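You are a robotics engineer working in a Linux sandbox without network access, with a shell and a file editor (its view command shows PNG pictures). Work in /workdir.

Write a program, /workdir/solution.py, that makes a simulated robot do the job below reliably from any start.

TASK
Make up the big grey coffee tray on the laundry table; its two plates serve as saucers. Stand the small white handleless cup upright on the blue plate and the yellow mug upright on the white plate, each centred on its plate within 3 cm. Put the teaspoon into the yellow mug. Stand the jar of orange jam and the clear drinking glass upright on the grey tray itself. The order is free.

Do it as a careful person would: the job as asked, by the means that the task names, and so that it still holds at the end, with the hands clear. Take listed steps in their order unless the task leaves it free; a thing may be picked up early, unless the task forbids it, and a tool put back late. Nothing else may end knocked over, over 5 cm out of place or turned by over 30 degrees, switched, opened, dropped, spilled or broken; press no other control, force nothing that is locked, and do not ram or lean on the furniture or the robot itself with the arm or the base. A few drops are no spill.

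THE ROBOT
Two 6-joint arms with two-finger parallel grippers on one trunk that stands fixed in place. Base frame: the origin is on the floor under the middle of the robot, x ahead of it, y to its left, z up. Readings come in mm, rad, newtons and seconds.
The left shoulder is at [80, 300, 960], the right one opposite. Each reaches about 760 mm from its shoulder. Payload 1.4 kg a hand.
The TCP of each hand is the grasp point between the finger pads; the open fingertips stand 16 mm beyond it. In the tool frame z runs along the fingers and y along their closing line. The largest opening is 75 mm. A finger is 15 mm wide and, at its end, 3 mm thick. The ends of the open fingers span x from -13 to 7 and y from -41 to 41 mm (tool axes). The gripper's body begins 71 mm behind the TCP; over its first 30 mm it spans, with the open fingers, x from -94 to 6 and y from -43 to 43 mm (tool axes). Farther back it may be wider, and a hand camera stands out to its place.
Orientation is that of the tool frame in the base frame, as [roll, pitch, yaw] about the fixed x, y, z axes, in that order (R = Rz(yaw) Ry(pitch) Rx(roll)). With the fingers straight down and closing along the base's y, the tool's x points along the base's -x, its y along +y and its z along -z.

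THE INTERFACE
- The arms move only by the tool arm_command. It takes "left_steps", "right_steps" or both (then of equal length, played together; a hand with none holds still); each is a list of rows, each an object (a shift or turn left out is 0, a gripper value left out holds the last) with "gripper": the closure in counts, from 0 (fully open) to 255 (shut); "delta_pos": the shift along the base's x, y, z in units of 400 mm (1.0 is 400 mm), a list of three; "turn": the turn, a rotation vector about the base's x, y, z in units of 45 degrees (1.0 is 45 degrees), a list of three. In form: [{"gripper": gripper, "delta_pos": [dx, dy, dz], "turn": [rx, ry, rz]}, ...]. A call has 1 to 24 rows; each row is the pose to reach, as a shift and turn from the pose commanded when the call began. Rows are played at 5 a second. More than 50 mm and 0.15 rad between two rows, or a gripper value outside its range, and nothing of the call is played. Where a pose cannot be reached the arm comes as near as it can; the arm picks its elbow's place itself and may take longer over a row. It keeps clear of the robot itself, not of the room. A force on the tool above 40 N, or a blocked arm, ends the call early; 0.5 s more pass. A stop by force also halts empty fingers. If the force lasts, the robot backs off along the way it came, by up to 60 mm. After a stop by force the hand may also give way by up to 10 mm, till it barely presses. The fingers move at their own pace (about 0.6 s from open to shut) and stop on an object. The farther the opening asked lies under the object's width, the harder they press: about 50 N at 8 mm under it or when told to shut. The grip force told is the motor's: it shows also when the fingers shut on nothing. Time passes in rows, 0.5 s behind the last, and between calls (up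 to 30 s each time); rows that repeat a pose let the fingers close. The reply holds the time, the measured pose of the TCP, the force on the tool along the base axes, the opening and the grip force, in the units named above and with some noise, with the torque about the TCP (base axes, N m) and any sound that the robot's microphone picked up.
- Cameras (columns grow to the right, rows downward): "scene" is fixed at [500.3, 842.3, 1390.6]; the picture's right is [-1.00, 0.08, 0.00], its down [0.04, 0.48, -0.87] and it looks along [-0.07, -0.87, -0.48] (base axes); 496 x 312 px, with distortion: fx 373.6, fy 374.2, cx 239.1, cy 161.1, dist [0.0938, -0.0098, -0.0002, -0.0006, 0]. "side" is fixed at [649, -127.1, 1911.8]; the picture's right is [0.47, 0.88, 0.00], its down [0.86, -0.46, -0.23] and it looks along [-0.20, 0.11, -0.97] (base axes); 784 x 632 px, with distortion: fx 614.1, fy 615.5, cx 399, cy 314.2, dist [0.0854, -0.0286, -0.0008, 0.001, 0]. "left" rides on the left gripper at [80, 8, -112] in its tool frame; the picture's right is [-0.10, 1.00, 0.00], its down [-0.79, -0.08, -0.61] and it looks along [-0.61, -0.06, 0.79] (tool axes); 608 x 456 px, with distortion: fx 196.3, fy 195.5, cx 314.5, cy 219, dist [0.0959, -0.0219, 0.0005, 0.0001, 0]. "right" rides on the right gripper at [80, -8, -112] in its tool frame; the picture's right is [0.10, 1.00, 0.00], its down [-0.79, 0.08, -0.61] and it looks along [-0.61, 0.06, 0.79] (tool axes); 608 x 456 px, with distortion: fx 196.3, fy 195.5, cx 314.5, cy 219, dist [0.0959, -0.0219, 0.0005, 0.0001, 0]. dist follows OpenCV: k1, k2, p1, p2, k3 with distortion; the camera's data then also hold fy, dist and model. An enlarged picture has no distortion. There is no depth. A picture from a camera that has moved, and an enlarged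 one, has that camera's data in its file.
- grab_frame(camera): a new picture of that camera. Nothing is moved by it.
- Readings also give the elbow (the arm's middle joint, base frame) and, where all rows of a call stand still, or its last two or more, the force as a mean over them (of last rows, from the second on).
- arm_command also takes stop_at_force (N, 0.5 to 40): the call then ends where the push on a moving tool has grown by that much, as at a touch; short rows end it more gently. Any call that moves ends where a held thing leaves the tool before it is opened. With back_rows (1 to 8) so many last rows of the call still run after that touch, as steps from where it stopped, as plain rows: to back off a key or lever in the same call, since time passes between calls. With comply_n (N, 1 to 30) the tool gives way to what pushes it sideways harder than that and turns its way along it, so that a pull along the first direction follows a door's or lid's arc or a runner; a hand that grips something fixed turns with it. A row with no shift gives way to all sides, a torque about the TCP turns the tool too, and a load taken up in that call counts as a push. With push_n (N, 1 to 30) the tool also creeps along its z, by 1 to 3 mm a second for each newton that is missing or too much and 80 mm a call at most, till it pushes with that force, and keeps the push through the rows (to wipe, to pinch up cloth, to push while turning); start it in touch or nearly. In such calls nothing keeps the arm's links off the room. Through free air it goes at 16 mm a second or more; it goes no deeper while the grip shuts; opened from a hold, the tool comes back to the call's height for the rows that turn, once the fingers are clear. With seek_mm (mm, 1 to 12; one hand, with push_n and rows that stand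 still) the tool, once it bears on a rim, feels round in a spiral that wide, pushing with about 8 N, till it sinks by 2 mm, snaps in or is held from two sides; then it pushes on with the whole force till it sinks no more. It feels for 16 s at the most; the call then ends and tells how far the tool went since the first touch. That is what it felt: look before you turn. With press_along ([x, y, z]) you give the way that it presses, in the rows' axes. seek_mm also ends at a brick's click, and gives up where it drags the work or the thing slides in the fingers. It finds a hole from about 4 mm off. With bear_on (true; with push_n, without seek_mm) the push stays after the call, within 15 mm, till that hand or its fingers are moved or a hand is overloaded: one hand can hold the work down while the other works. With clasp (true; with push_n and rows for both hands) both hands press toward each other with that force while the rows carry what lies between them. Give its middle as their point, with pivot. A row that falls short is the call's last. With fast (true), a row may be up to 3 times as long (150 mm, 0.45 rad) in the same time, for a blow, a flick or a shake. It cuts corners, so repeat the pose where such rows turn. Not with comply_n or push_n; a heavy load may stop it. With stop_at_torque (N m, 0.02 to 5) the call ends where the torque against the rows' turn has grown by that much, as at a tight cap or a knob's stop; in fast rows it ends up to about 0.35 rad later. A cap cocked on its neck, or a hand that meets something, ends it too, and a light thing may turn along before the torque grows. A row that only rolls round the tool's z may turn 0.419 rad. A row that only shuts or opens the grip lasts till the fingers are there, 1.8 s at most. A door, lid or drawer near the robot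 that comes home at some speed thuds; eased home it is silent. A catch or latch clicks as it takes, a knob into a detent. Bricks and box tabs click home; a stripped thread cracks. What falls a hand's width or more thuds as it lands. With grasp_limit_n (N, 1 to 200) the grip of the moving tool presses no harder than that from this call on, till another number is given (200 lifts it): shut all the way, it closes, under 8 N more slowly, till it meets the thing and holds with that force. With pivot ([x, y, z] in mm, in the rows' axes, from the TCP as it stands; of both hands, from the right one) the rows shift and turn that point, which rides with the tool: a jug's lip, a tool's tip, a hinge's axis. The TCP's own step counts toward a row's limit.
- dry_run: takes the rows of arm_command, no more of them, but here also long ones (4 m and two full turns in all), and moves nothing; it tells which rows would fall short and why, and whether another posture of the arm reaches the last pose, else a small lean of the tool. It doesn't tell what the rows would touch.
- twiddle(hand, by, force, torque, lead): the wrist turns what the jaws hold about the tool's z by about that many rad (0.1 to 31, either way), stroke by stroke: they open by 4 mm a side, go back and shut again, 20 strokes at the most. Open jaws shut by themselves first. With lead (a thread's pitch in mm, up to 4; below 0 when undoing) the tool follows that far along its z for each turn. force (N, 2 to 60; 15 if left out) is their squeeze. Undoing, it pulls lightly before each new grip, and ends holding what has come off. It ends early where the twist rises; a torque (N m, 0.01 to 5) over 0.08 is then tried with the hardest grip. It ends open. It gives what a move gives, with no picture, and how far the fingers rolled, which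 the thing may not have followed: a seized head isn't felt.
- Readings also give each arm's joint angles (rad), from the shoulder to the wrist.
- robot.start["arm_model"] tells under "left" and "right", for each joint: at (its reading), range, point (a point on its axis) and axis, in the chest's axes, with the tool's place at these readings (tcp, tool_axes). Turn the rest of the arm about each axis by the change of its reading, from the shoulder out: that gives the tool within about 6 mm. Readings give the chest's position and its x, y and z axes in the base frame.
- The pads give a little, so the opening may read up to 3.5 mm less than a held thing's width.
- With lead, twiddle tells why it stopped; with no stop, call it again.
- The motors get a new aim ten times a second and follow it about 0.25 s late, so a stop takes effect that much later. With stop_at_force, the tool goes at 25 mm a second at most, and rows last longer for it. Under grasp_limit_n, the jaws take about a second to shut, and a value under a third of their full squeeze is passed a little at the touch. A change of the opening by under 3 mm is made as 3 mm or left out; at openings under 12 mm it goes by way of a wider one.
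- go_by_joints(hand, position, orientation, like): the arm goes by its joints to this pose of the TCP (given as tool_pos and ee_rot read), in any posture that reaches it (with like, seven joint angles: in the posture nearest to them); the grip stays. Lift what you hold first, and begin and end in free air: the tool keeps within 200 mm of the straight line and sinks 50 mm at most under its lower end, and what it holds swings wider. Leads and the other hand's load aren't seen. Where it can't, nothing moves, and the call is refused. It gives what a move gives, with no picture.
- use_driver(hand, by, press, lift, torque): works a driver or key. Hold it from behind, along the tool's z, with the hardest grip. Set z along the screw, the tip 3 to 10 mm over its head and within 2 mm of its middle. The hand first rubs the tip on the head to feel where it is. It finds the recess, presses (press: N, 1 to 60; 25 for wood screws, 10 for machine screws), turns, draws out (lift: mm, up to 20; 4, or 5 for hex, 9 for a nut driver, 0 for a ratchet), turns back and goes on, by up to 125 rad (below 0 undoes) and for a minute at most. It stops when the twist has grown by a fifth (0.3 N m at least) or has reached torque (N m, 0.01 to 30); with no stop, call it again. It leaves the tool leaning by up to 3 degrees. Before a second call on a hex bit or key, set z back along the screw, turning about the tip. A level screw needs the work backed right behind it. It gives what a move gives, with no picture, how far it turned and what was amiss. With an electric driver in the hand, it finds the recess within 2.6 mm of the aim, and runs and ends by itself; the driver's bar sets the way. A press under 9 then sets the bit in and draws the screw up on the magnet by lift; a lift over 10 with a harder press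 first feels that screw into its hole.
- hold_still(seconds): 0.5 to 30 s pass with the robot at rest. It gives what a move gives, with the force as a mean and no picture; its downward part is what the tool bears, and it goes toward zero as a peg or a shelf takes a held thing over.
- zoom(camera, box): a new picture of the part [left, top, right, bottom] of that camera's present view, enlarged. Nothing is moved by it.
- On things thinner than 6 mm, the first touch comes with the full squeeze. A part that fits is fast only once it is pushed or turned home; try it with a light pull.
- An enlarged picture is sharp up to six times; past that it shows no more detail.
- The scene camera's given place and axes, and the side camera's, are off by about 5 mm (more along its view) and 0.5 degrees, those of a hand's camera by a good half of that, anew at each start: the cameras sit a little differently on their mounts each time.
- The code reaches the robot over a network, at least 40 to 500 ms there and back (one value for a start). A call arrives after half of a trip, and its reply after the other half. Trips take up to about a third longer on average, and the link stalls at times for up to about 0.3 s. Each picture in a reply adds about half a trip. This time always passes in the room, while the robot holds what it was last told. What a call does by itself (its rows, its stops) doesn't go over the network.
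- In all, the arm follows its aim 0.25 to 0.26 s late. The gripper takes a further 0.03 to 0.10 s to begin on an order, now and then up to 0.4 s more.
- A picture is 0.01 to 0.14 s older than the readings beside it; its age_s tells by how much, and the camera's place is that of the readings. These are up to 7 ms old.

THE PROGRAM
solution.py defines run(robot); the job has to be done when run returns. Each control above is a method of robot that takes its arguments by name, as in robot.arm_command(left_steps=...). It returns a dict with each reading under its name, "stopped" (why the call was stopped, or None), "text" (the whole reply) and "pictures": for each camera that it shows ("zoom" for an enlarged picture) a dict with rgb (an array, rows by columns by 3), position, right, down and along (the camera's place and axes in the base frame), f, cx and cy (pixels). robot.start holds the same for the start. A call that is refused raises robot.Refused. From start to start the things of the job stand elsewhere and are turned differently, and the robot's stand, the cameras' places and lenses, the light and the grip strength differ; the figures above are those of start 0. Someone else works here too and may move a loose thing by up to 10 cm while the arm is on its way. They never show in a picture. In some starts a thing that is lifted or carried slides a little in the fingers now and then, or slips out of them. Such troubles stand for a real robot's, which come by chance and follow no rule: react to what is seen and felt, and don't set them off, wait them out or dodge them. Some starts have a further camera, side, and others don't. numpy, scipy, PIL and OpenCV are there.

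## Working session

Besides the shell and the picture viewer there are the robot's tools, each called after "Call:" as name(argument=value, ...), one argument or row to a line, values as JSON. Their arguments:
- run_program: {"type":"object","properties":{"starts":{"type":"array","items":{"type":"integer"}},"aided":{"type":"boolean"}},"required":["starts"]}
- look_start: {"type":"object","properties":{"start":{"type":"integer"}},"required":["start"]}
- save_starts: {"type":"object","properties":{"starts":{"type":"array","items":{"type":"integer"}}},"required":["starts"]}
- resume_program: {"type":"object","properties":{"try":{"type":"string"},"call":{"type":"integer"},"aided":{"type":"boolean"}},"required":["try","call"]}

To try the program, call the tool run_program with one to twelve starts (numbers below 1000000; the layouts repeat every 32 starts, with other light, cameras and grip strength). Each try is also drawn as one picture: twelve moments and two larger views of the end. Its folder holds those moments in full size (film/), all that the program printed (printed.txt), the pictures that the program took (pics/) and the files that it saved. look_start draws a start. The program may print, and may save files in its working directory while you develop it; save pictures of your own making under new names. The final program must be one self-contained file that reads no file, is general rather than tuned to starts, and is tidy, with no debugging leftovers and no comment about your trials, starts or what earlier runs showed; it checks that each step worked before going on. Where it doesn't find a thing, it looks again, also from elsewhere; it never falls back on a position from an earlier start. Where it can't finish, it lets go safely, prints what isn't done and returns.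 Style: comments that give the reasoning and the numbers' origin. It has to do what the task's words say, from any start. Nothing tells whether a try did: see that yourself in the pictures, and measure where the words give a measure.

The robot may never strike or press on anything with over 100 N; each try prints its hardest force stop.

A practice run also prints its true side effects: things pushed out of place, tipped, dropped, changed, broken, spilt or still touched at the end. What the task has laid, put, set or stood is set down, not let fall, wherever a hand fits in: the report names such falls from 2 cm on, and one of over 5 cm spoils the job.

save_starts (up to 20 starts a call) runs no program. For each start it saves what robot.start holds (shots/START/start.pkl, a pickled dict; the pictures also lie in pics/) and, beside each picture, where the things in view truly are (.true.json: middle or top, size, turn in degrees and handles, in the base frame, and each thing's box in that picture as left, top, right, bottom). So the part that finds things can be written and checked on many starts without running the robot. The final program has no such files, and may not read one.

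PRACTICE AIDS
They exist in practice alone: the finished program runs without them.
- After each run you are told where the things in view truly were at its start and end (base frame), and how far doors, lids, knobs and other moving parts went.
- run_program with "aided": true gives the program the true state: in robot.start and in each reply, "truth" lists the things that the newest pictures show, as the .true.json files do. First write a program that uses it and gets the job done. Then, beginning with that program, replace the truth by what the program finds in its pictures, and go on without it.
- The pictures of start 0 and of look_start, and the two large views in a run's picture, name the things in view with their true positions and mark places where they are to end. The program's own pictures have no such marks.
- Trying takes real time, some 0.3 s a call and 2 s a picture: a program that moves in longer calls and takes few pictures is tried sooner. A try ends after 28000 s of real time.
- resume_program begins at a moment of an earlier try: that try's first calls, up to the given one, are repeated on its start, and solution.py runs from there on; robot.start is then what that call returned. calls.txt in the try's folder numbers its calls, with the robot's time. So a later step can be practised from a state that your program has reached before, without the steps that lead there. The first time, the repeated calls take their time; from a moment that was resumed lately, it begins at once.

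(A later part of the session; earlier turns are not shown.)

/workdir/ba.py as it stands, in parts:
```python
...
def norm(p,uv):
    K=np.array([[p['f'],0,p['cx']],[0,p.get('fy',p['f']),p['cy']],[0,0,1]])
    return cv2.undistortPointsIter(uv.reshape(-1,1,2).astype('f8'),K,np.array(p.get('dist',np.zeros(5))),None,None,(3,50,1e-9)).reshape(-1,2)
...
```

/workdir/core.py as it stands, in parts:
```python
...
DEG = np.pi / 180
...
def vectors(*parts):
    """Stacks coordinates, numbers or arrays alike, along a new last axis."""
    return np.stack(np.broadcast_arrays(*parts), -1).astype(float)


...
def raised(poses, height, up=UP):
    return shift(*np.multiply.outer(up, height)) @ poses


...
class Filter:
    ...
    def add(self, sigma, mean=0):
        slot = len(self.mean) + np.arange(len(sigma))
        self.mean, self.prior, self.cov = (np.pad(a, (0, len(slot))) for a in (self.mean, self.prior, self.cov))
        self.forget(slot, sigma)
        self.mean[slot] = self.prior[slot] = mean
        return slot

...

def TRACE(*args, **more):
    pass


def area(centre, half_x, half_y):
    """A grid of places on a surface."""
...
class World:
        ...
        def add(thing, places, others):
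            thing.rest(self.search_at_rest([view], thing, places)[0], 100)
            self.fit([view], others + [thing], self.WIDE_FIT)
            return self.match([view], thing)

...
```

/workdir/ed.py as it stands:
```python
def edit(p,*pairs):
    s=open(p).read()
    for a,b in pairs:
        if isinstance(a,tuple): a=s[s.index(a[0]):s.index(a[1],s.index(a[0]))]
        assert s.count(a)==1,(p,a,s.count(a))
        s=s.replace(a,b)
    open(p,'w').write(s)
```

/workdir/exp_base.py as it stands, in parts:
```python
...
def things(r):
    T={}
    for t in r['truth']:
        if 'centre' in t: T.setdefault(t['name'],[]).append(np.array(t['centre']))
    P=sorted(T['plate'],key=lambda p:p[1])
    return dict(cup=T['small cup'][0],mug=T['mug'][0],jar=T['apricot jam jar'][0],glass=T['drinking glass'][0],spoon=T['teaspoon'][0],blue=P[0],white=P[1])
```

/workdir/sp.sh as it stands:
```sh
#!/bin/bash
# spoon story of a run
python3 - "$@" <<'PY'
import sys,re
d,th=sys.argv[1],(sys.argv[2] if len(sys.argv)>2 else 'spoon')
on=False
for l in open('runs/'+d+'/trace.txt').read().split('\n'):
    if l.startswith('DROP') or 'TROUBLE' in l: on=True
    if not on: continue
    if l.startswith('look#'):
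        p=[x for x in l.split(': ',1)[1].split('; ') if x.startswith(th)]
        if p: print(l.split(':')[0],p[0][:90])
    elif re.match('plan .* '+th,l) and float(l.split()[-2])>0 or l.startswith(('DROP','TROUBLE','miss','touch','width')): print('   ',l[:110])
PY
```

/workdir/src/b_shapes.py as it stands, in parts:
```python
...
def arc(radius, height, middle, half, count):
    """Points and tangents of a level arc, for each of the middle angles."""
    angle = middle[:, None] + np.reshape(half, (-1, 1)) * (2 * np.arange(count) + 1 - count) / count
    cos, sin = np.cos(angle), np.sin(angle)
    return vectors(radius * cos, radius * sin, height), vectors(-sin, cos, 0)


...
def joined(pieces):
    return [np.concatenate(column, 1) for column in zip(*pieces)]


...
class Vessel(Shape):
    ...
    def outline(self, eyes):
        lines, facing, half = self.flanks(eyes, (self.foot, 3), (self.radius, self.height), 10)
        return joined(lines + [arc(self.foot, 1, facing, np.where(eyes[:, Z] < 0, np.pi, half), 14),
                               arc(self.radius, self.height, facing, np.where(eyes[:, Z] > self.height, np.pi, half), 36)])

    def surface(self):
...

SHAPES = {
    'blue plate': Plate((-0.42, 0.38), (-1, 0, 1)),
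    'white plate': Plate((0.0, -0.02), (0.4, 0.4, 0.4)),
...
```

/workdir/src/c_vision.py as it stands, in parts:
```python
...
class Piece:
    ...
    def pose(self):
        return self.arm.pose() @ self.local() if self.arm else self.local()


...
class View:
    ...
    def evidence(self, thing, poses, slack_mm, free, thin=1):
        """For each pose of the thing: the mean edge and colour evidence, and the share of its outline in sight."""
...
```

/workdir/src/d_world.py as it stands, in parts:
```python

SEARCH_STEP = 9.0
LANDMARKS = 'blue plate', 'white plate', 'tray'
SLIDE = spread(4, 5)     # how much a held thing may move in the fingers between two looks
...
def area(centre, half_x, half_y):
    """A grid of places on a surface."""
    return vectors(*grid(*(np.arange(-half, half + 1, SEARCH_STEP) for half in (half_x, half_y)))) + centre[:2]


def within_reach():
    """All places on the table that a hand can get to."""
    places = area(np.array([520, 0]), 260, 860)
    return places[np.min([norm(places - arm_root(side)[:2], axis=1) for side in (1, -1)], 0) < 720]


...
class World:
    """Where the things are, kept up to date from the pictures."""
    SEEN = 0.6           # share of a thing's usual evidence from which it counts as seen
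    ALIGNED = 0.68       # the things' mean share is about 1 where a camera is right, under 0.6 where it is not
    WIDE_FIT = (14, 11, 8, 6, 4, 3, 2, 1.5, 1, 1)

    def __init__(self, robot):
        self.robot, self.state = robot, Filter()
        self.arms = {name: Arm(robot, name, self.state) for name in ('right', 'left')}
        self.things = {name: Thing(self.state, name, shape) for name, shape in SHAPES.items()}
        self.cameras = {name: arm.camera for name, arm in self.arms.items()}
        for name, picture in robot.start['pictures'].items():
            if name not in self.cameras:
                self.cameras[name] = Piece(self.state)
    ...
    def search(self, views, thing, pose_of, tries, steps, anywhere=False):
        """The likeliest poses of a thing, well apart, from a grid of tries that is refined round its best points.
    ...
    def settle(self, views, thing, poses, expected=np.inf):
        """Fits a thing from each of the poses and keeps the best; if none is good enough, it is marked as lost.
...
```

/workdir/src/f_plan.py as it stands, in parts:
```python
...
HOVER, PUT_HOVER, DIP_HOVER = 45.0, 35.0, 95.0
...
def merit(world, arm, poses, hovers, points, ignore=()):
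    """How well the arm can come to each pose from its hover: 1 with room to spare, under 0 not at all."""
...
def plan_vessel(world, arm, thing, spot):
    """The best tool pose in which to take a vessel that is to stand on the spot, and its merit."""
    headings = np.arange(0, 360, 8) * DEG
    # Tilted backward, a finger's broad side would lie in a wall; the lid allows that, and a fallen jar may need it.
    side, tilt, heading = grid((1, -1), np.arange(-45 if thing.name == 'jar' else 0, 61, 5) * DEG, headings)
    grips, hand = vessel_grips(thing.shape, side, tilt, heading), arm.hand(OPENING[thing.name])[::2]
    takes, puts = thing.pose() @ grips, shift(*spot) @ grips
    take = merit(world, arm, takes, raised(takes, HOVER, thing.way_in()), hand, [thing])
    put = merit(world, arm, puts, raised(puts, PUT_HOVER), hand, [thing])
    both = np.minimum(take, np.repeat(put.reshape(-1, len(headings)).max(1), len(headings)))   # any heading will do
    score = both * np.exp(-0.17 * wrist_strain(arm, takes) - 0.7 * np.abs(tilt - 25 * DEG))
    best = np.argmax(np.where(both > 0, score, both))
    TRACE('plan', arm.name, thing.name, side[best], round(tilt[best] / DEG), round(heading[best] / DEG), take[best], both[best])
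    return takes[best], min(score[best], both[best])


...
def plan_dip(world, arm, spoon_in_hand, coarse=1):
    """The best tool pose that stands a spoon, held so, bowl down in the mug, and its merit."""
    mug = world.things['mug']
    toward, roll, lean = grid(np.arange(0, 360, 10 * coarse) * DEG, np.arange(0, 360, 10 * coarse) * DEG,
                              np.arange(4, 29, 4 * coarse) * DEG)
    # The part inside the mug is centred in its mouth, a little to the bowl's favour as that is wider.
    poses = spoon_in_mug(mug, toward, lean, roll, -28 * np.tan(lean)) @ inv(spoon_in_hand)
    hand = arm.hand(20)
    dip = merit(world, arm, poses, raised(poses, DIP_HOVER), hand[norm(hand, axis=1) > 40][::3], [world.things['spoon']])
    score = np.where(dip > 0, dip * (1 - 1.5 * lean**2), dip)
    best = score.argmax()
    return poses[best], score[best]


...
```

```bash
cd /workdir; cat > build.py <<'EOF'
import glob,sys,re
src=''.join(open(f).read() for f in sorted(glob.glob('/workdir/src/[a-y]_*.py')))
clean=re.sub(r'(?m)^ *TRACE\(.*\n','',src.replace('def TRACE(*args, **more):\n    pass\n\n\n',''))
assert 'TRACE' not in clean
open('/workdir/core.py','w').write(clean)
if 'dev' in sys.argv: open('/workdir/solution.py','w').write(src+open('/workdir/src/z_dev.py').read()+''.join(a+'\n' for a in sys.argv[2:]))
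if 'final' in sys.argv: open('/workdir/solution.py','w').write(clean)
EOF
python3 build.py; wc core.py; awk 'length>120{print FNR": "length": "$0}' core.py; python3 -m pyflakes core.py 2>&1 | head; python3 - <<'EOF'
import ast,re,collections
s=open('/workdir/core.py').read(); t=ast.parse(s)
defs=set()
for n in ast.walk(t):
    if isinstance(n,(ast.FunctionDef,ast.ClassDef)): defs.add(n.name)
    if isinstance(n,ast.Name) and isinstance(n.ctx,ast.Store): defs.add(n.id)
    if isinstance(n,ast.Attribute) and isinstance(n.ctx,ast.Store): defs.add(n.attr)
    if isinstance(n,ast.alias): defs.add((n.asname or n.name).split('.')[0])
used=collections.Counter()
for n in ast.walk(t):
    if isinstance(n,ast.Name) and isinstance(n.ctx,ast.Load): used[n.id]+=1
    if isinstance(n,ast.Attribute) and isinstance(n.ctx,ast.Load): used[n.attr]+=1
print('unused',[d for d in defs if not used[d]])
for f in ast.walk(t):
    if isinstance(f,ast.FunctionDef):
        L={n.id for n in ast.walk(f) if isinstance(n,ast.Name) and isinstance(n.ctx,ast.Load)}
        St={n.id for n in ast.walk(f) if isinstance(n,ast.Name) and isinstance(n.ctx,ast.Store)}|{a.arg for a in f.args.args}
        u=St-L-{'_','self'}
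        if u: print(f.name,u)
EOF
```

```text
 1784 11137 90490 core.py
269: 123:                                arc(self.radius, self.height, facing, np.where(eyes[:, Z] > self.height, np.pi, half), 36)])
293: 121:     HANDLE = np.array([(50, 0, 68), (62, 0, 66), (70, 0, 56), (72, 0, 45), (69, 0, 33), (60, 0, 24), (50, 0, 21)], float)
387: 121:     EDGES = np.array([[(-10, 37, 11), (-40, 38.3, -26)], [(6, 40, 14), (10, 41, -10)], [(10.5, 41, -14), (14, 45, -35)]])
551: 123:         """The pixels where this thing is not hidden by the robot or by a nearer thing, or by any if it may be anywhere."""
1023: 122:         self.settle(views, thing, [thing.pose()] + self.search(views, thing, pose_of, tries, (0, 5 * DEG, 6 * DEG, 7, 6)))
1419: 121:     dip = merit(world, arm, poses, raised(poses, DIP_HOVER), hand[norm(hand, axis=1) > 40][::3], [world.things['spoon']])
python3.13: No module named pyflakes
unused ['_', 'run']
outline {'eyes'}
skin {'eyes'}
holds {'hold', 'opening'}
holds {'opening'}
outline {'eyes'}
```

```bash
cd /workdir; python3 - <<'EOF'
from ed import edit
edit('src/b_shapes.py',
("""        return joined(lines + [arc(self.foot, 1, facing, np.where(eyes[:, Z] < 0, np.pi, half), 14),
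                               arc(self.radius, self.height, facing, np.where(eyes[:, Z] > self.height, np.pi, half), 36)])
""","""        foot_half, rim_half = np.where(eyes[:, Z] < 0, np.pi, half), np.where(eyes[:, Z] > self.height, np.pi, half)
        return joined(lines + [arc(self.foot, 1, facing, foot_half, 14),
                               arc(self.radius, self.height, facing, rim_half, 36)])
"""),
("""    HANDLE = np.array([(50, 0, 68), (62, 0, 66), (70, 0, 56), (72, 0, 45), (69, 0, 33), (60, 0, 24), (50, 0, 21)], float)
""","""    HANDLE = vectors((50, 62, 70, 72, 69, 60, 50), 0, (68, 66, 56, 45, 33, 24, 21))
"""),
("""    EDGES = np.array([[(-10, 37, 11), (-40, 38.3, -26)], [(6, 40, 14), (10, 41, -10)], [(10.5, 41, -14), (14, 45, -35)]])
""","""    EDGES = np.array([[(-10, 37, 11), (-40, 38.3, -26)], [(6, 40, 14), (10, 41, -10)],
                      [(10.5, 41, -14), (14, 45, -35)]])
"""),
("""SHAPES = {
""","""# A plate: its colour, and the mix of red, green and blue in which it stands out from the tray.
# A vessel: radius of foot and rim, height, wall, colour and usual evidence.
SHAPES = {
"""))
edit('src/c_vision.py',
('''        """The pixels where this thing is not hidden by the robot or by a nearer thing, or by any if it may be anywhere."""
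''','''        """The pixels where neither the robot nor a nearer thing hides this one; if it may be anywhere, no thing."""
'''))
edit('src/d_world.py',
("""        self.settle(views, thing, [thing.pose()] + self.search(views, thing, pose_of, tries, (0, 5 * DEG, 6 * DEG, 7, 6)))
""","""        found = self.search(views, thing, pose_of, tries, (0, 5 * DEG, 6 * DEG, 7, 6))
        self.settle(views, thing, [thing.pose()] + found)
"""),
("SEARCH_STEP = 9.0\n","SEARCH_STEP = 9.0        # a quarter of a vessel's radius; the edge maps are widened by half of it\n"),
("""    WIDE_FIT = (14, 11, 8, 6, 4, 3, 2, 1.5, 1, 1)
""","""    WIDE_FIT = (14, 11, 8, 6, 4, 3, 2, 1.5, 1, 1)       # how far edges are sought, round by round
"""),
("""    places = area(np.array([520, 0]), 260, 860)
""","""    places = area(np.array([520, 0]), 260, 860)       # the arms reach about 760 mm, less with the fingers down
"""))
edit('src/f_plan.py',
("""    hand = arm.hand(20)
    dip = merit(world, arm, poses, raised(poses, DIP_HOVER), hand[norm(hand, axis=1) > 40][::3], [world.things['spoon']])
""","""    hand = arm.hand(20)
    hand = hand[norm(hand, axis=1) > 40][::3]       # the fingertips have to come close to the rim
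    dip = merit(world, arm, poses, raised(poses, DIP_HOVER), hand, [world.things['spoon']])
"""),
("""    score = both * np.exp(""","""    # A tilt of 25 degrees gives a deep bite, enough reach, and keeps the hand's camera over the other things.
    score = both * np.exp("""))
EOF
python3 build.py; awk 'length>120{print FNR": "length}' core.py; sed -n '/^# -* planning/,/^# -* the job/p' core.py | sed -n '1,12p;96,135p'
```

```text
# ----------------------------------------------------------------------------------------------- planning

SHOULDER_UP = np.array([0, -1, 0, 0, 0, 0])
# A wall or the spoon's handle gets some 20 mm of play on either side; the jar's lid leaves 8 mm.
OPENING = {'mug': 44.0, 'cup': 44.0, 'glass': 44.0, 'spoon': 44.0, 'jar': FULL_OPENING}
LETTING_GO = 30.0
# Heights over a pose from which it is approached: the fingers clear a rim by 20 mm, a load clears
# a plate's rim by as much, and the spoon's tip the mug's.
HOVER, PUT_HOVER, DIP_HOVER = 45.0, 35.0, 95.0
MARGIN = 20.0        # the joints' friction puts a moving tool up to 10 mm off its way


    steps = np.abs(np.arange(len(path)) - np.arange(len(path))[:, None])
    raise_by = np.maximum(shoulder_raise(world, arm, path, points) - 0.04 * np.maximum(steps - 1, 0), 0).max(1)
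    return np.vstack([path + raise_by[:, None] * SHOULDER_UP, goal])


def merit(world, arm, poses, hovers, points, ignore=()):
    """How well the arm can come to each pose from its hover: 1 with room to spare, under 0 not at all."""
    result = np.minimum(np.minimum(joint_room(arm.joints_for(poses)), joint_room(arm.joints_for(hovers))) / 0.2, 1)
    for able in chunks(np.flatnonzero(result > 0), 100):
        room = np.minimum(*(clearance(world, ends[able], points, ignore) for ends in (poses, hovers)))
        result[able] = np.minimum(result[able], room / MARGIN)
    return result


def wrist_strain(arm, poses):
    """How far the wrist is swung and rolled from its middle."""
    return norm(arm.joints_for(poses)[..., 4:] - (np.pi / 2, 0), axis=-1)


def vessel_grips(shape, side, tilt, heading):
    """Tool poses in a vessel's frame. The vessels are wider than the hand opens, so it pinches their wall
    from above, with the vessel to one side of it; the jar it takes across the lid."""
    finger = transform(pointing(0, tilt), FINGER)
    lowest = finger[..., Z].min(-1)
    if isinstance(shape, Jar):
        bite, radius, lean = 19, 0, 0          # down to the neck under the lid
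    else:
        # A flat finger lies in the round wall as a chord, which grows too long when it is deep and tilted.
        bite = np.interp(tilt, np.array([35, 60]) * DEG, (25, 17))
        radius, lean = shape.radius - shape.wall / 2, shape.flare
    along = np.where(finger[..., Z] < (lowest + bite)[..., None], finger[..., X], np.nan)
    middle = 0.5 * (np.nanmean(along, -1) + 0.5 * (np.nanmin(along, -1) + np.nanmax(along, -1)))
    return (spin(Z, heading) @ shift(0, -side * radius, shape.height) @ spin(X, side * lean)
            @ shift(-middle, 0, -lowest - bite) @ pointing(0, tilt))


def plan_vessel(world, arm, thing, spot):
    """The best tool pose in which to take a vessel that is to stand on the spot, and its merit."""
    headings = np.arange(0, 360, 8) * DEG
    # Tilted backward, a finger's broad side would lie in a wall; the lid allows that, and a fallen jar may need it.
```

```bash
cd /workdir; cp -r src bak/src_023; python3 build.py dev; python3 -c "import solution"
```

```text
(no output)
```

Call:
run_program(
  starts=[100,104,108,112,118,129,133,141],
  aided=true,
)

```text
start 100: the program ran to its end; ended at 299 s after 265 calls; force stops 0; side effects: none; picture: runs/023_start100/film.png
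truly, at the start (base frame, mm): small cup middle [589.0, -445.0, 899.0], turned -34.0 degrees; plate middle [630.0, -166.0, 875.0], turned 90.0 degrees; mug middle [603.0, 364.0, 901.0], turned 90.0 degrees; plate middle [630.0, 46.0, 875.0], turned 90.0 degrees; teaspoon middle [450.0, -60.0, 871.0], turned 90.0 degrees; apricot jam jar middle [415.0, 272.0, 911.0], turned 29.0 degrees; drip tray top [570.0, -60.0, 864.0], turned 90.0 degrees; drinking glass middle [594.0, 242.0, 913.0], turned -104.0 degrees; lid middle [415.0, 272.0, 959.0], turned 29.0 degrees; brass bangle middle [720.0, 495.0, 870.0], turned 90.0 degrees; coin middle [700.0, -470.0, 861.0], turned 90.0 degrees; thread drawer middle [623.0, 540.0, 668.0], slid to 0.0 (shut 0.0, open 368.0); notions tray middle [720.0, 520.0, 880.0], turned -90.0 degrees; peg drawer middle [623.0, -600.0, 668.0], slid to 0.0 (shut 0.0, open 368.0); denim patch middle [733.0, 352.0, 861.0], its own corners [[673.0, 438.0, 862.0], [662.0, 280.0, 862.0], [789.0, 268.0, 863.0], [800.0, 426.0, 861.0]], 100% lying open; rolled sports sock pair middle [712.0, -347.0, 883.0]
truly, at the end (base frame, mm): small cup middle [633.0, -165.0, 908.0], turned -5.0 degrees; plate middle [631.0, -166.0, 875.0], turned 90.0 degrees; mug middle [626.0, 66.0, 910.0], turned 104.0 degrees; plate middle [631.0, 46.0, 875.0], turned 90.0 degrees; teaspoon middle [653.0, 60.0, 938.0], turned -163.0 degrees; apricot jam jar middle [462.0, -24.0, 915.0], turned -7.0 degrees; drip tray top [572.0, -59.0, 864.0], turned 90.0 degrees; drinking glass middle [464.0, 95.0, 917.0], turned -125.0 degrees; lid middle [462.0, -24.0, 963.0], turned -7.0 degrees
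truly, parts that move: thread drawer slides from 0 (shut) to 368 (open) mm: 0 at the start, 0 to 0 on the way, 0 at the end; peg drawer slides from 0 (shut) to 368 (open) mm: 0 at the start, 0 to 0 on the way, 0 at the end; bobbin winder slider slides from 0 (shut) to 30 (open) mm: 0 at the start, 0 to 0 on the way, 0 at the end; button press lever turns from -55 (shut) to 0 (open) degrees: -55 at the start, -55 to -55 on the way, -55 at the end; ultrasonic start button slides from 0 (shut) to 4 (open) mm: -0 at the start, -0 to -0 on the way, -0 at the end; ultrasonic cleaner lid turns from 0 (shut) to 100 (open) degrees: -0 at the start, -0 to -0 on the way, -0 at the end
Trouble: held like this, the mug does not get to its place
Trouble: held like this, the mug does not get to its place
Trouble: the left arm stopped: stopped in row 4 (left hand): the held thing left the tool; the commanded pose is now the measured one
The tray is made up.

start 104: the program ran to its end; ended at 223 s after 203 calls; force stops 0; side effects: none; picture: runs/023_start104/film.png
truly, at the start (base frame, mm): small cup middle [491.0, -379.0, 899.0], turned 118.0 degrees; plate middle [630.0, -166.0, 875.0], turned 90.0 degrees; mug middle [609.0, 401.0, 901.0], turned 90.0 degrees; plate middle [630.0, 46.0, 875.0], turned 90.0 degrees; teaspoon middle [450.0, -60.0, 871.0], turned 90.0 degrees; apricot jam jar middle [413.0, 294.0, 911.0], turned -110.0 degrees; drip tray top [570.0, -60.0, 864.0], turned 90.0 degrees; drinking glass middle [557.0, 261.0, 913.0], turned 52.0 degrees; lid middle [413.0, 294.0, 959.0], turned -110.0 degrees; coin middle [700.0, -470.0, 861.0], turned 90.0 degrees; thread drawer middle [623.0, 540.0, 668.0], slid to 0.0 (shut 0.0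, open 368.0); brass bangle middle [720.0, 495.0, 870.0], turned 90.0 degrees; peg drawer middle [623.0, -600.0, 668.0], slid to 0.0 (shut 0.0, open 368.0); notions tray middle [720.0, 520.0, 880.0], turned -90.0 degrees; denim patch middle [733.0, 352.0, 861.0], its own corners [[673.0, 438.0, 862.0], [662.0, 280.0, 862.0], [789.0, 268.0, 863.0], [800.0, 426.0, 861.0]], 100% lying open; rolled sports sock pair middle [712.0, -347.0, 883.0]
truly, at the end (base frame, mm): small cup middle [632.0, -165.0, 908.0], turned 138.0 degrees; plate middle [630.0, -166.0, 875.0], turned 90.0 degrees; mug middle [631.0, 67.0, 910.0], turned 92.0 degrees; plate middle [631.0, 46.0, 875.0], turned 90.0 degrees; teaspoon middle [645.0, 52.0, 930.0], turned -161.0 degrees; apricot jam jar middle [462.0, -24.0, 915.0], turned -149.0 degrees; drip tray top [571.0, -60.0, 864.0], turned 90.0 degrees; drinking glass middle [462.0, 95.0, 917.0], turned 29.0 degrees; lid middle [462.0, -24.0, 963.0], turned -149.0 degrees
truly, parts that move: thread drawer slides from 0 (shut) to 368 (open) mm: 0 at the start, 0 to 0 on the way, 0 at the end; peg drawer slides from 0 (shut) to 368 (open) mm: 0 at the start, 0 to 0 on the way, 0 at the end; bobbin winder slider slides from 0 (shut) to 30 (open) mm: 0 at the start, 0 to 0 on the way, 0 at the end; button press lever turns from -55 (shut) to 0 (open) degrees: -55 at the start, -55 to -55 on the way, -55 at the end; ultrasonic start button slides from 0 (shut) to 4 (open) mm: -0 at the start, -0 to -0 on the way, -0 at the end; ultrasonic cleaner lid turns from 0 (shut) to 100 (open) degrees: -0 at the start, -0 to -0 on the way, -0 at the end
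The tray is made up.

start 108: the program ran to its end; ended at 252 s after 204 calls; force stops 0; side effects: none; picture: runs/023_start108/film.png
truly, at the start (base frame, mm): small cup middle [569.0, -479.0, 899.0], turned 131.0 degrees; plate middle [630.0, -166.0, 875.0], turned 90.0 degrees; mug middle [509.0, 456.0, 901.0], turned 90.0 degrees; plate middle [630.0, 46.0, 875.0], turned 90.0 degrees; teaspoon middle [450.0, -60.0, 871.0], turned 90.0 degrees; apricot jam jar middle [443.0, 333.0, 911.0], turned -111.0 degrees; drip tray top [570.0, -60.0, 864.0], turned 90.0 degrees; drinking glass middle [581.0, 236.0, 913.0], turned 89.0 degrees; lid middle [443.0, 333.0, 959.0], turned -111.0 degrees; coin middle [700.0, -470.0, 861.0], turned 90.0 degrees; peg drawer middle [623.0, -600.0, 668.0], slid to 0.0 (shut 0.0, open 368.0); rolled sports sock pair middle [712.0, -347.0, 883.0]; denim patch middle [733.0, 352.0, 861.0], its own corners [[673.0, 438.0, 862.0], [662.0, 280.0, 862.0], [789.0, 268.0, 863.0], [800.0, 426.0, 861.0]], 100% lying open; drip tray middle [570.0, -60.0, 869.0], turned 90.0 degrees
truly, at the end (base frame, mm): small cup middle [631.0, -166.0, 908.0], turned 159.0 degrees; plate middle [631.0, -166.0, 875.0], turned 90.0 degrees; mug middle [631.0, 63.0, 910.0], turned 100.0 degrees; plate middle [631.0, 46.0, 875.0], turned 90.0 degrees; teaspoon middle [647.0, 50.0, 930.0], turned -155.0 degrees; apricot jam jar middle [463.0, -24.0, 915.0], turned -155.0 degrees; drip tray top [572.0, -59.0, 864.0], turned 90.0 degrees; drinking glass middle [463.0, 95.0, 917.0], turned 56.0 degrees; lid middle [463.0, -24.0, 963.0], turned -155.0 degrees
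truly, parts that move: peg drawer slides from 0 (shut) to 368 (open) mm: 0 at the start, 0 to 0 on the way, 0 at the end; thread drawer slides from 0 (shut) to 368 (open) mm: 0 at the start, 0 to 0 on the way, 0 at the end; ultrasonic start button slides from 0 (shut) to 4 (open) mm: -0 at the start, -0 to -0 on the way, -0 at the end; button press lever turns from -55 (shut) to 0 (open) degrees: -55 at the start, -55 to -55 on the way, -55 at the end; ultrasonic cleaner lid turns from 0 (shut) to 100 (open) degrees: -0 at the start, -0 to -0 on the way, -0 at the end; bobbin winder slider slides from 0 (shut) to 30 (open) mm: 0 at the start, 0 to 0 on the way, 0 at the end
The tray is made up.

start 112: the simulator could not run this start; take another

start 118: the program ran to its end; ended at 266 s after 244 calls; force stops 0; side effects: none; picture: runs/023_start118/film.png
truly, at the start (base frame, mm): small cup middle [604.0, -333.0, 899.0], turned 78.0 degrees; plate middle [630.0, -66.0, 875.0], turned 90.0 degrees; mug middle [589.0, 441.0, 901.0], turned 90.0 degrees; plate middle [630.0, 146.0, 875.0], turned 90.0 degrees; teaspoon middle [450.0, 40.0, 871.0], turned 90.0 degrees; apricot jam jar middle [426.0, 412.0, 911.0], turned 83.0 degrees; drip tray top [570.0, 40.0, 864.0], turned 90.0 degrees; drinking glass middle [602.0, 324.0, 913.0], turned 6.0 degrees; lid middle [426.0, 412.0, 959.0], turned 83.0 degrees; coin middle [700.0, -370.0, 861.0], turned 90.0 degrees; rolled sports sock pair middle [712.0, -247.0, 883.0]; peg drawer middle [623.0, -500.0, 668.0], slid to 0.0 (shut 0.0, open 368.0); drip tray middle [570.0, 40.0, 869.0], turned 90.0 degrees; rolled sports sock pair middle [809.0, -327.0, 884.0]
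truly, at the end (base frame, mm): small cup middle [630.0, -64.0, 908.0], turned 102.0 degrees; plate middle [630.0, -66.0, 875.0], turned 90.0 degrees; mug middle [648.0, 156.0, 910.0], turned 33.0 degrees; plate middle [631.0, 146.0, 875.0], turned 90.0 degrees; teaspoon middle [607.0, 141.0, 940.0], turned 28.0 degrees; apricot jam jar middle [460.0, 75.0, 915.0], turned 36.0 degrees; drip tray top [570.0, 40.0, 864.0], turned 90.0 degrees; drinking glass middle [462.0, 194.0, 917.0], turned -20.0 degrees; lid middle [460.0, 75.0, 963.0], turned 36.0 degrees
truly, parts that move: peg drawer slides from 0 (shut) to 368 (open) mm: 0 at the start, 0 to 0 on the way, 0 at the end; bobbin winder slider slides from 0 (shut) to 30 (open) mm: 0 at the start, 0 to 0 on the way, 0 at the end; button press lever turns from -55 (shut) to 0 (open) degrees: -55 at the start, -55 to -55 on the way, -55 at the end; thread drawer slides from 0 (shut) to 368 (open) mm: 0 at the start, 0 to 0 on the way, 0 at the end; ultrasonic start button slides from 0 (shut) to 4 (open) mm: -0 at the start, -0 to -0 on the way, -0 at the end; ultrasonic cleaner lid turns from 0 (shut) to 100 (open) degrees: -0 at the start, -0 to -0 on the way, -0 at the end
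Trouble: the right arm stopped: stopped in row 7 (right hand): the held thing left the tool; the commanded pose is now the measured one
Trouble: the fingers do not hold the cup
The tray is made up.

start 129: the program ran to its end; ended at 252 s after 206 calls; force stops 0; side effects: none; picture: runs/023_start129/film.png
truly, at the start (base frame, mm): small cup middle [598.0, -457.0, 899.0], turned 134.0 degrees; plate middle [630.0, -166.0, 875.0], turned 90.0 degrees; mug middle [584.0, 392.0, 901.0], turned 90.0 degrees; plate middle [630.0, 46.0, 875.0], turned 90.0 degrees; teaspoon middle [450.0, -60.0, 871.0], turned 90.0 degrees; apricot jam jar middle [410.0, 280.0, 911.0], turned -167.0 degrees; drip tray top [570.0, -60.0, 864.0], turned 90.0 degrees; drinking glass middle [616.0, 225.0, 913.0], turned 5.0 degrees; lid middle [410.0, 280.0, 959.0], turned -167.0 degrees; coin middle [700.0, -470.0, 861.0], turned 90.0 degrees; brass bangle middle [720.0, 495.0, 870.0], turned 90.0 degrees; thread drawer middle [623.0, 540.0, 668.0], slid to 0.0 (shut 0.0, open 368.0); denim patch middle [733.0, 352.0, 861.0], its own corners [[673.0, 438.0, 862.0], [662.0, 280.0, 862.0], [789.0, 268.0, 863.0], [800.0, 426.0, 861.0]], 100% lying open; notions tray middle [720.0, 520.0, 880.0], turned -90.0 degrees; peg drawer middle [623.0, -600.0, 668.0], slid to 0.0 (shut 0.0, open 368.0); rolled sports sock pair middle [712.0, -347.0, 883.0]
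truly, at the end (base frame, mm): small cup middle [631.0, -165.0, 908.0], turned 141.0 degrees; plate middle [631.0, -166.0, 875.0], turned 90.0 degrees; mug middle [640.0, 61.0, 910.0], turned 73.0 degrees; plate middle [631.0, 46.0, 875.0], turned 90.0 degrees; teaspoon middle [658.0, 57.0, 938.0], turned -154.0 degrees; apricot jam jar middle [461.0, -24.0, 915.0], turned 158.0 degrees; drip tray top [572.0, -59.0, 864.0], turned 90.0 degrees; drinking glass middle [463.0, 94.0, 917.0], turned -12.0 degrees; lid middle [461.0, -24.0, 963.0], turned 158.0 degrees
truly, parts that move: thread drawer slides from 0 (shut) to 368 (open) mm: 0 at the start, 0 to 0 on the way, 0 at the end; peg drawer slides from 0 (shut) to 368 (open) mm: 0 at the start, 0 to 0 on the way, 0 at the end; bobbin winder slider slides from 0 (shut) to 30 (open) mm: 0 at the start, 0 to 0 on the way, 0 at the end; button press lever turns from -55 (shut) to 0 (open) degrees: -55 at the start, -55 to -55 on the way, -55 at the end; ultrasonic start button slides from 0 (shut) to 4 (open) mm: -0 at the start, -0 to -0 on the way, -0 at the end; ultrasonic cleaner lid turns from 0 (shut) to 100 (open) degrees: -0 at the start, -0 to -0 on the way, -0 at the end
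The tray is made up.

start 133: the program ran to its end; ended at 255 s after 195 calls; force stops 0; side effects: none; picture: runs/023_start133/film.png
truly, at the start (base frame, mm): small cup middle [531.0, -415.0, 899.0], turned 85.0 degrees; plate middle [630.0, -166.0, 875.0], turned 90.0 degrees; mug middle [492.0, 410.0, 901.0], turned 90.0 degrees; plate middle [630.0, 46.0, 875.0], turned 90.0 degrees; teaspoon middle [450.0, -60.0, 871.0], turned 90.0 degrees; apricot jam jar middle [464.0, 232.0, 911.0], turned -63.0 degrees; drip tray top [570.0, -60.0, 864.0], turned 90.0 degrees; drinking glass middle [570.0, 220.0, 913.0], turned 90.0 degrees; lid middle [464.0, 232.0, 959.0], turned -63.0 degrees; coin middle [700.0, -470.0, 861.0], turned 90.0 degrees; peg drawer middle [623.0, -600.0, 668.0], slid to 0.0 (shut 0.0, open 368.0); rolled sports sock pair middle [712.0, -347.0, 883.0]; denim patch middle [733.0, 352.0, 861.0], its own corners [[673.0, 438.0, 862.0], [662.0, 280.0, 862.0], [789.0, 268.0, 863.0], [800.0, 426.0, 861.0]], 100% lying open; drip tray middle [570.0, -60.0, 869.0], turned 90.0 degrees
truly, at the end (base frame, mm): small cup middle [632.0, -163.0, 908.0], turned 138.0 degrees; plate middle [631.0, -166.0, 875.0], turned 90.0 degrees; mug middle [641.0, 61.0, 910.0], turned 57.0 degrees; plate middle [631.0, 46.0, 875.0], turned 90.0 degrees; teaspoon middle [649.0, 61.0, 939.0], turned -155.0 degrees; apricot jam jar middle [461.0, -26.0, 915.0], turned -90.0 degrees; drip tray top [571.0, -60.0, 864.0], turned 90.0 degrees; drinking glass middle [461.0, 95.0, 917.0], turned 58.0 degrees; lid middle [461.0, -26.0, 963.0], turned -90.0 degrees
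truly, parts that move: peg drawer slides from 0 (shut) to 368 (open) mm: 0 at the start, 0 to 0 on the way, 0 at the end; bobbin winder slider slides from 0 (shut) to 30 (open) mm: 0 at the start, 0 to 0 on the way, 0 at the end; thread drawer slides from 0 (shut) to 368 (open) mm: 0 at the start, 0 to 0 on the way, 0 at the end; ultrasonic start button slides from 0 (shut) to 4 (open) mm: -0 at the start, -0 to -0 on the way, -0 at the end; ultrasonic cleaner lid turns from 0 (shut) to 100 (open) degrees: -0 at the start, -0 to -0 on the way, -0 at the end; button press lever turns from -55 (shut) to 0 (open) degrees: -55 at the start, -55 to -55 on the way, -55 at the end
The tray is made up.

start 141: the program ran to its end; ended at 230 s after 223 calls; force stops 0; side effects: none; picture: runs/023_start141/film.png
truly, at the start (base frame, mm): small cup middle [448.0, -442.0, 899.0], turned -93.0 degrees; plate middle [580.0, -216.0, 875.0], turned 90.0 degrees; mug middle [535.0, 435.0, 901.0], turned 90.0 degrees; plate middle [580.0, -4.0, 875.0], turned 90.0 degrees; teaspoon middle [400.0, -110.0, 871.0], turned 90.0 degrees; apricot jam jar middle [396.0, 266.0, 911.0], turned 26.0 degrees; drip tray top [520.0, -110.0, 864.0], turned 90.0 degrees; drinking glass middle [520.0, 170.0, 913.0], turned 90.0 degrees; lid middle [396.0, 266.0, 959.0], turned 25.0 degrees; denim patch middle [683.0, 302.0, 861.0], its own corners [[623.0, 388.0, 862.0], [612.0, 230.0, 862.0], [739.0, 218.0, 863.0], [750.0, 376.0, 861.0]], 100% lying open; brass bangle middle [670.0, 445.0, 870.0], turned 90.0 degrees; notions tray middle [670.0, 470.0, 880.0], turned -90.0 degrees; thread drawer middle [573.0, 490.0, 668.0], slid to 0.0 (shut 0.0, open 368.0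); button blank middle [720.0, 50.0, 862.0], turned 90.0 degrees; steel bobbin middle [670.0, 590.0, 869.0], turned -90.0 degrees; thread spool middle [730.0, 570.0, 887.0], turned 90.0 degrees
truly, at the end (base frame, mm): small cup middle [582.0, -214.0, 908.0], turned -52.0 degrees; plate middle [581.0, -215.0, 875.0], turned 90.0 degrees; mug middle [596.0, 6.0, 910.0], turned 40.0 degrees; plate middle [581.0, -3.0, 875.0], turned 90.0 degrees; teaspoon middle [604.0, 5.0, 937.0], turned -156.0 degrees; apricot jam jar middle [411.0, -73.0, 915.0], turned -11.0 degrees; drip tray top [521.0, -109.0, 864.0], turned 90.0 degrees; drinking glass middle [412.0, 43.0, 917.0], turned 77.0 degrees; lid middle [411.0, -73.0, 963.0], turned -11.0 degrees; drip tray middle [521.0, -109.0, 869.0], turned 90.0 degrees
truly, parts that move: thread drawer slides from 0 (shut) to 368 (open) mm: 0 at the start, 0 to 0 on the way, 0 at the end; bobbin winder slider slides from 0 (shut) to 30 (open) mm: 0 at the start, 0 to 0 on the way, 0 at the end; button press lever turns from -55 (shut) to 0 (open) degrees: -55 at the start, -55 to -55 on the way, -55 at the end; ultrasonic start button slides from 0 (shut) to 4 (open) mm: -0 at the start, -0 to -0 on the way, -0 at the end; ultrasonic cleaner lid turns from 0 (shut) to 100 (open) degrees: -0 at the start, -0 to -0 on the way, -0 at the end; peg drawer slides from 0 (shut) to 368 (open) mm: 0 at the start, 0 to 0 on the way, 0 at the end
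The tray is made up.
```

```bash
cd /workdir && ./sp.sh 023_start100 mug 2>&1 | head -80
```

```text
    TROUBLE held like this, the mug does not get to its place
    TROUBLE held like this, the mug does not get to its place
    TROUBLE the left arm stopped: stopped in row 4 (left hand): the held thing left the tool; the commanded pose i
look#5 None n=14 mug 1.10[0,1,0]
    plan left mug 1 50 224 0.92 0.92
look#6 left n=1 mug 0.88[0,0,0]
look#7 left n=5 mug 1.03[0,0,0]
look#8 left n=1 mug 0.88[0,0,0]
    miss [-2.57  1.22 -1.27]
    width mug 7.4
look#9 left n=1 mug 1.00[0,-1,1] HELD tilt 1.7(2) at [55.0, 34.0, 49.0]
look#10 left n=5 mug 1.09[-1,0,2] HELD tilt 4.1(4) at [52.0, 32.0, 55.0]
    touch 2.53 2
look#11 left n=1 mug 0.88[-1,-1,1] HELD tilt 0.7(1) at [51.0, 32.0, 56.0]
look#12 left n=1 mug 0.88[1,0,0]
    plan right spoon mug 180 -10 0 0 0 0.86 0.0
look#13 right n=2 mug 0.73[1,1,0]
    touch -3.81 2
    miss [-0.25  1.   -3.43]
    width spoon 6.9
look#16 right n=5 mug 1.17[-1,0,0]
look#17 right n=5 mug 0.95[-2,-1,0]
look#18 right n=5 mug 0.82[-2,-1,0]
look#19 right n=5 mug 0.78[-3,-1,0]
    miss [-1.66  1.24 -2.39]
    width cup 6.6
look#24 right n=5 mug 0.83[-3,-2,0]
    touch -0.11 2
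look#25 right n=1 mug 1.07[-3,-1,0]
look#26 right n=1 mug 0.99[-3,-1,0]
look#27 left n=1 mug 0.97[-3,-1,0]
look#28 left n=1 mug 0.97[-3,-1,0]
    miss [-0.16  1.29 -0.19]
    width jar 59.5
look#30 left n=5 mug 0.88[-2,-1,0]
look#31 left n=1 mug 1.15[-2,-1,0]
    touch -0.06 2
look#32 left n=1 mug 1.09[-2,-1,0]
look#33 left n=1 mug 1.06[-2,-1,0]
look#34 left n=2 mug 1.02[-3,-1,0]
look#35 left n=2 mug 1.06[-3,-1,0]
look#36 left n=2 mug 0.89[-3,-1,0]
    miss [-0.81 -0.63  0.26]
    width glass 4.8
look#37 left n=6 mug 0.91[-3,-1,0]
    touch 2.68 2
look#39 left n=6 mug 0.80[-2,-1,0]
look#41 None n=14 mug 0.82[-2,-1,0]
```

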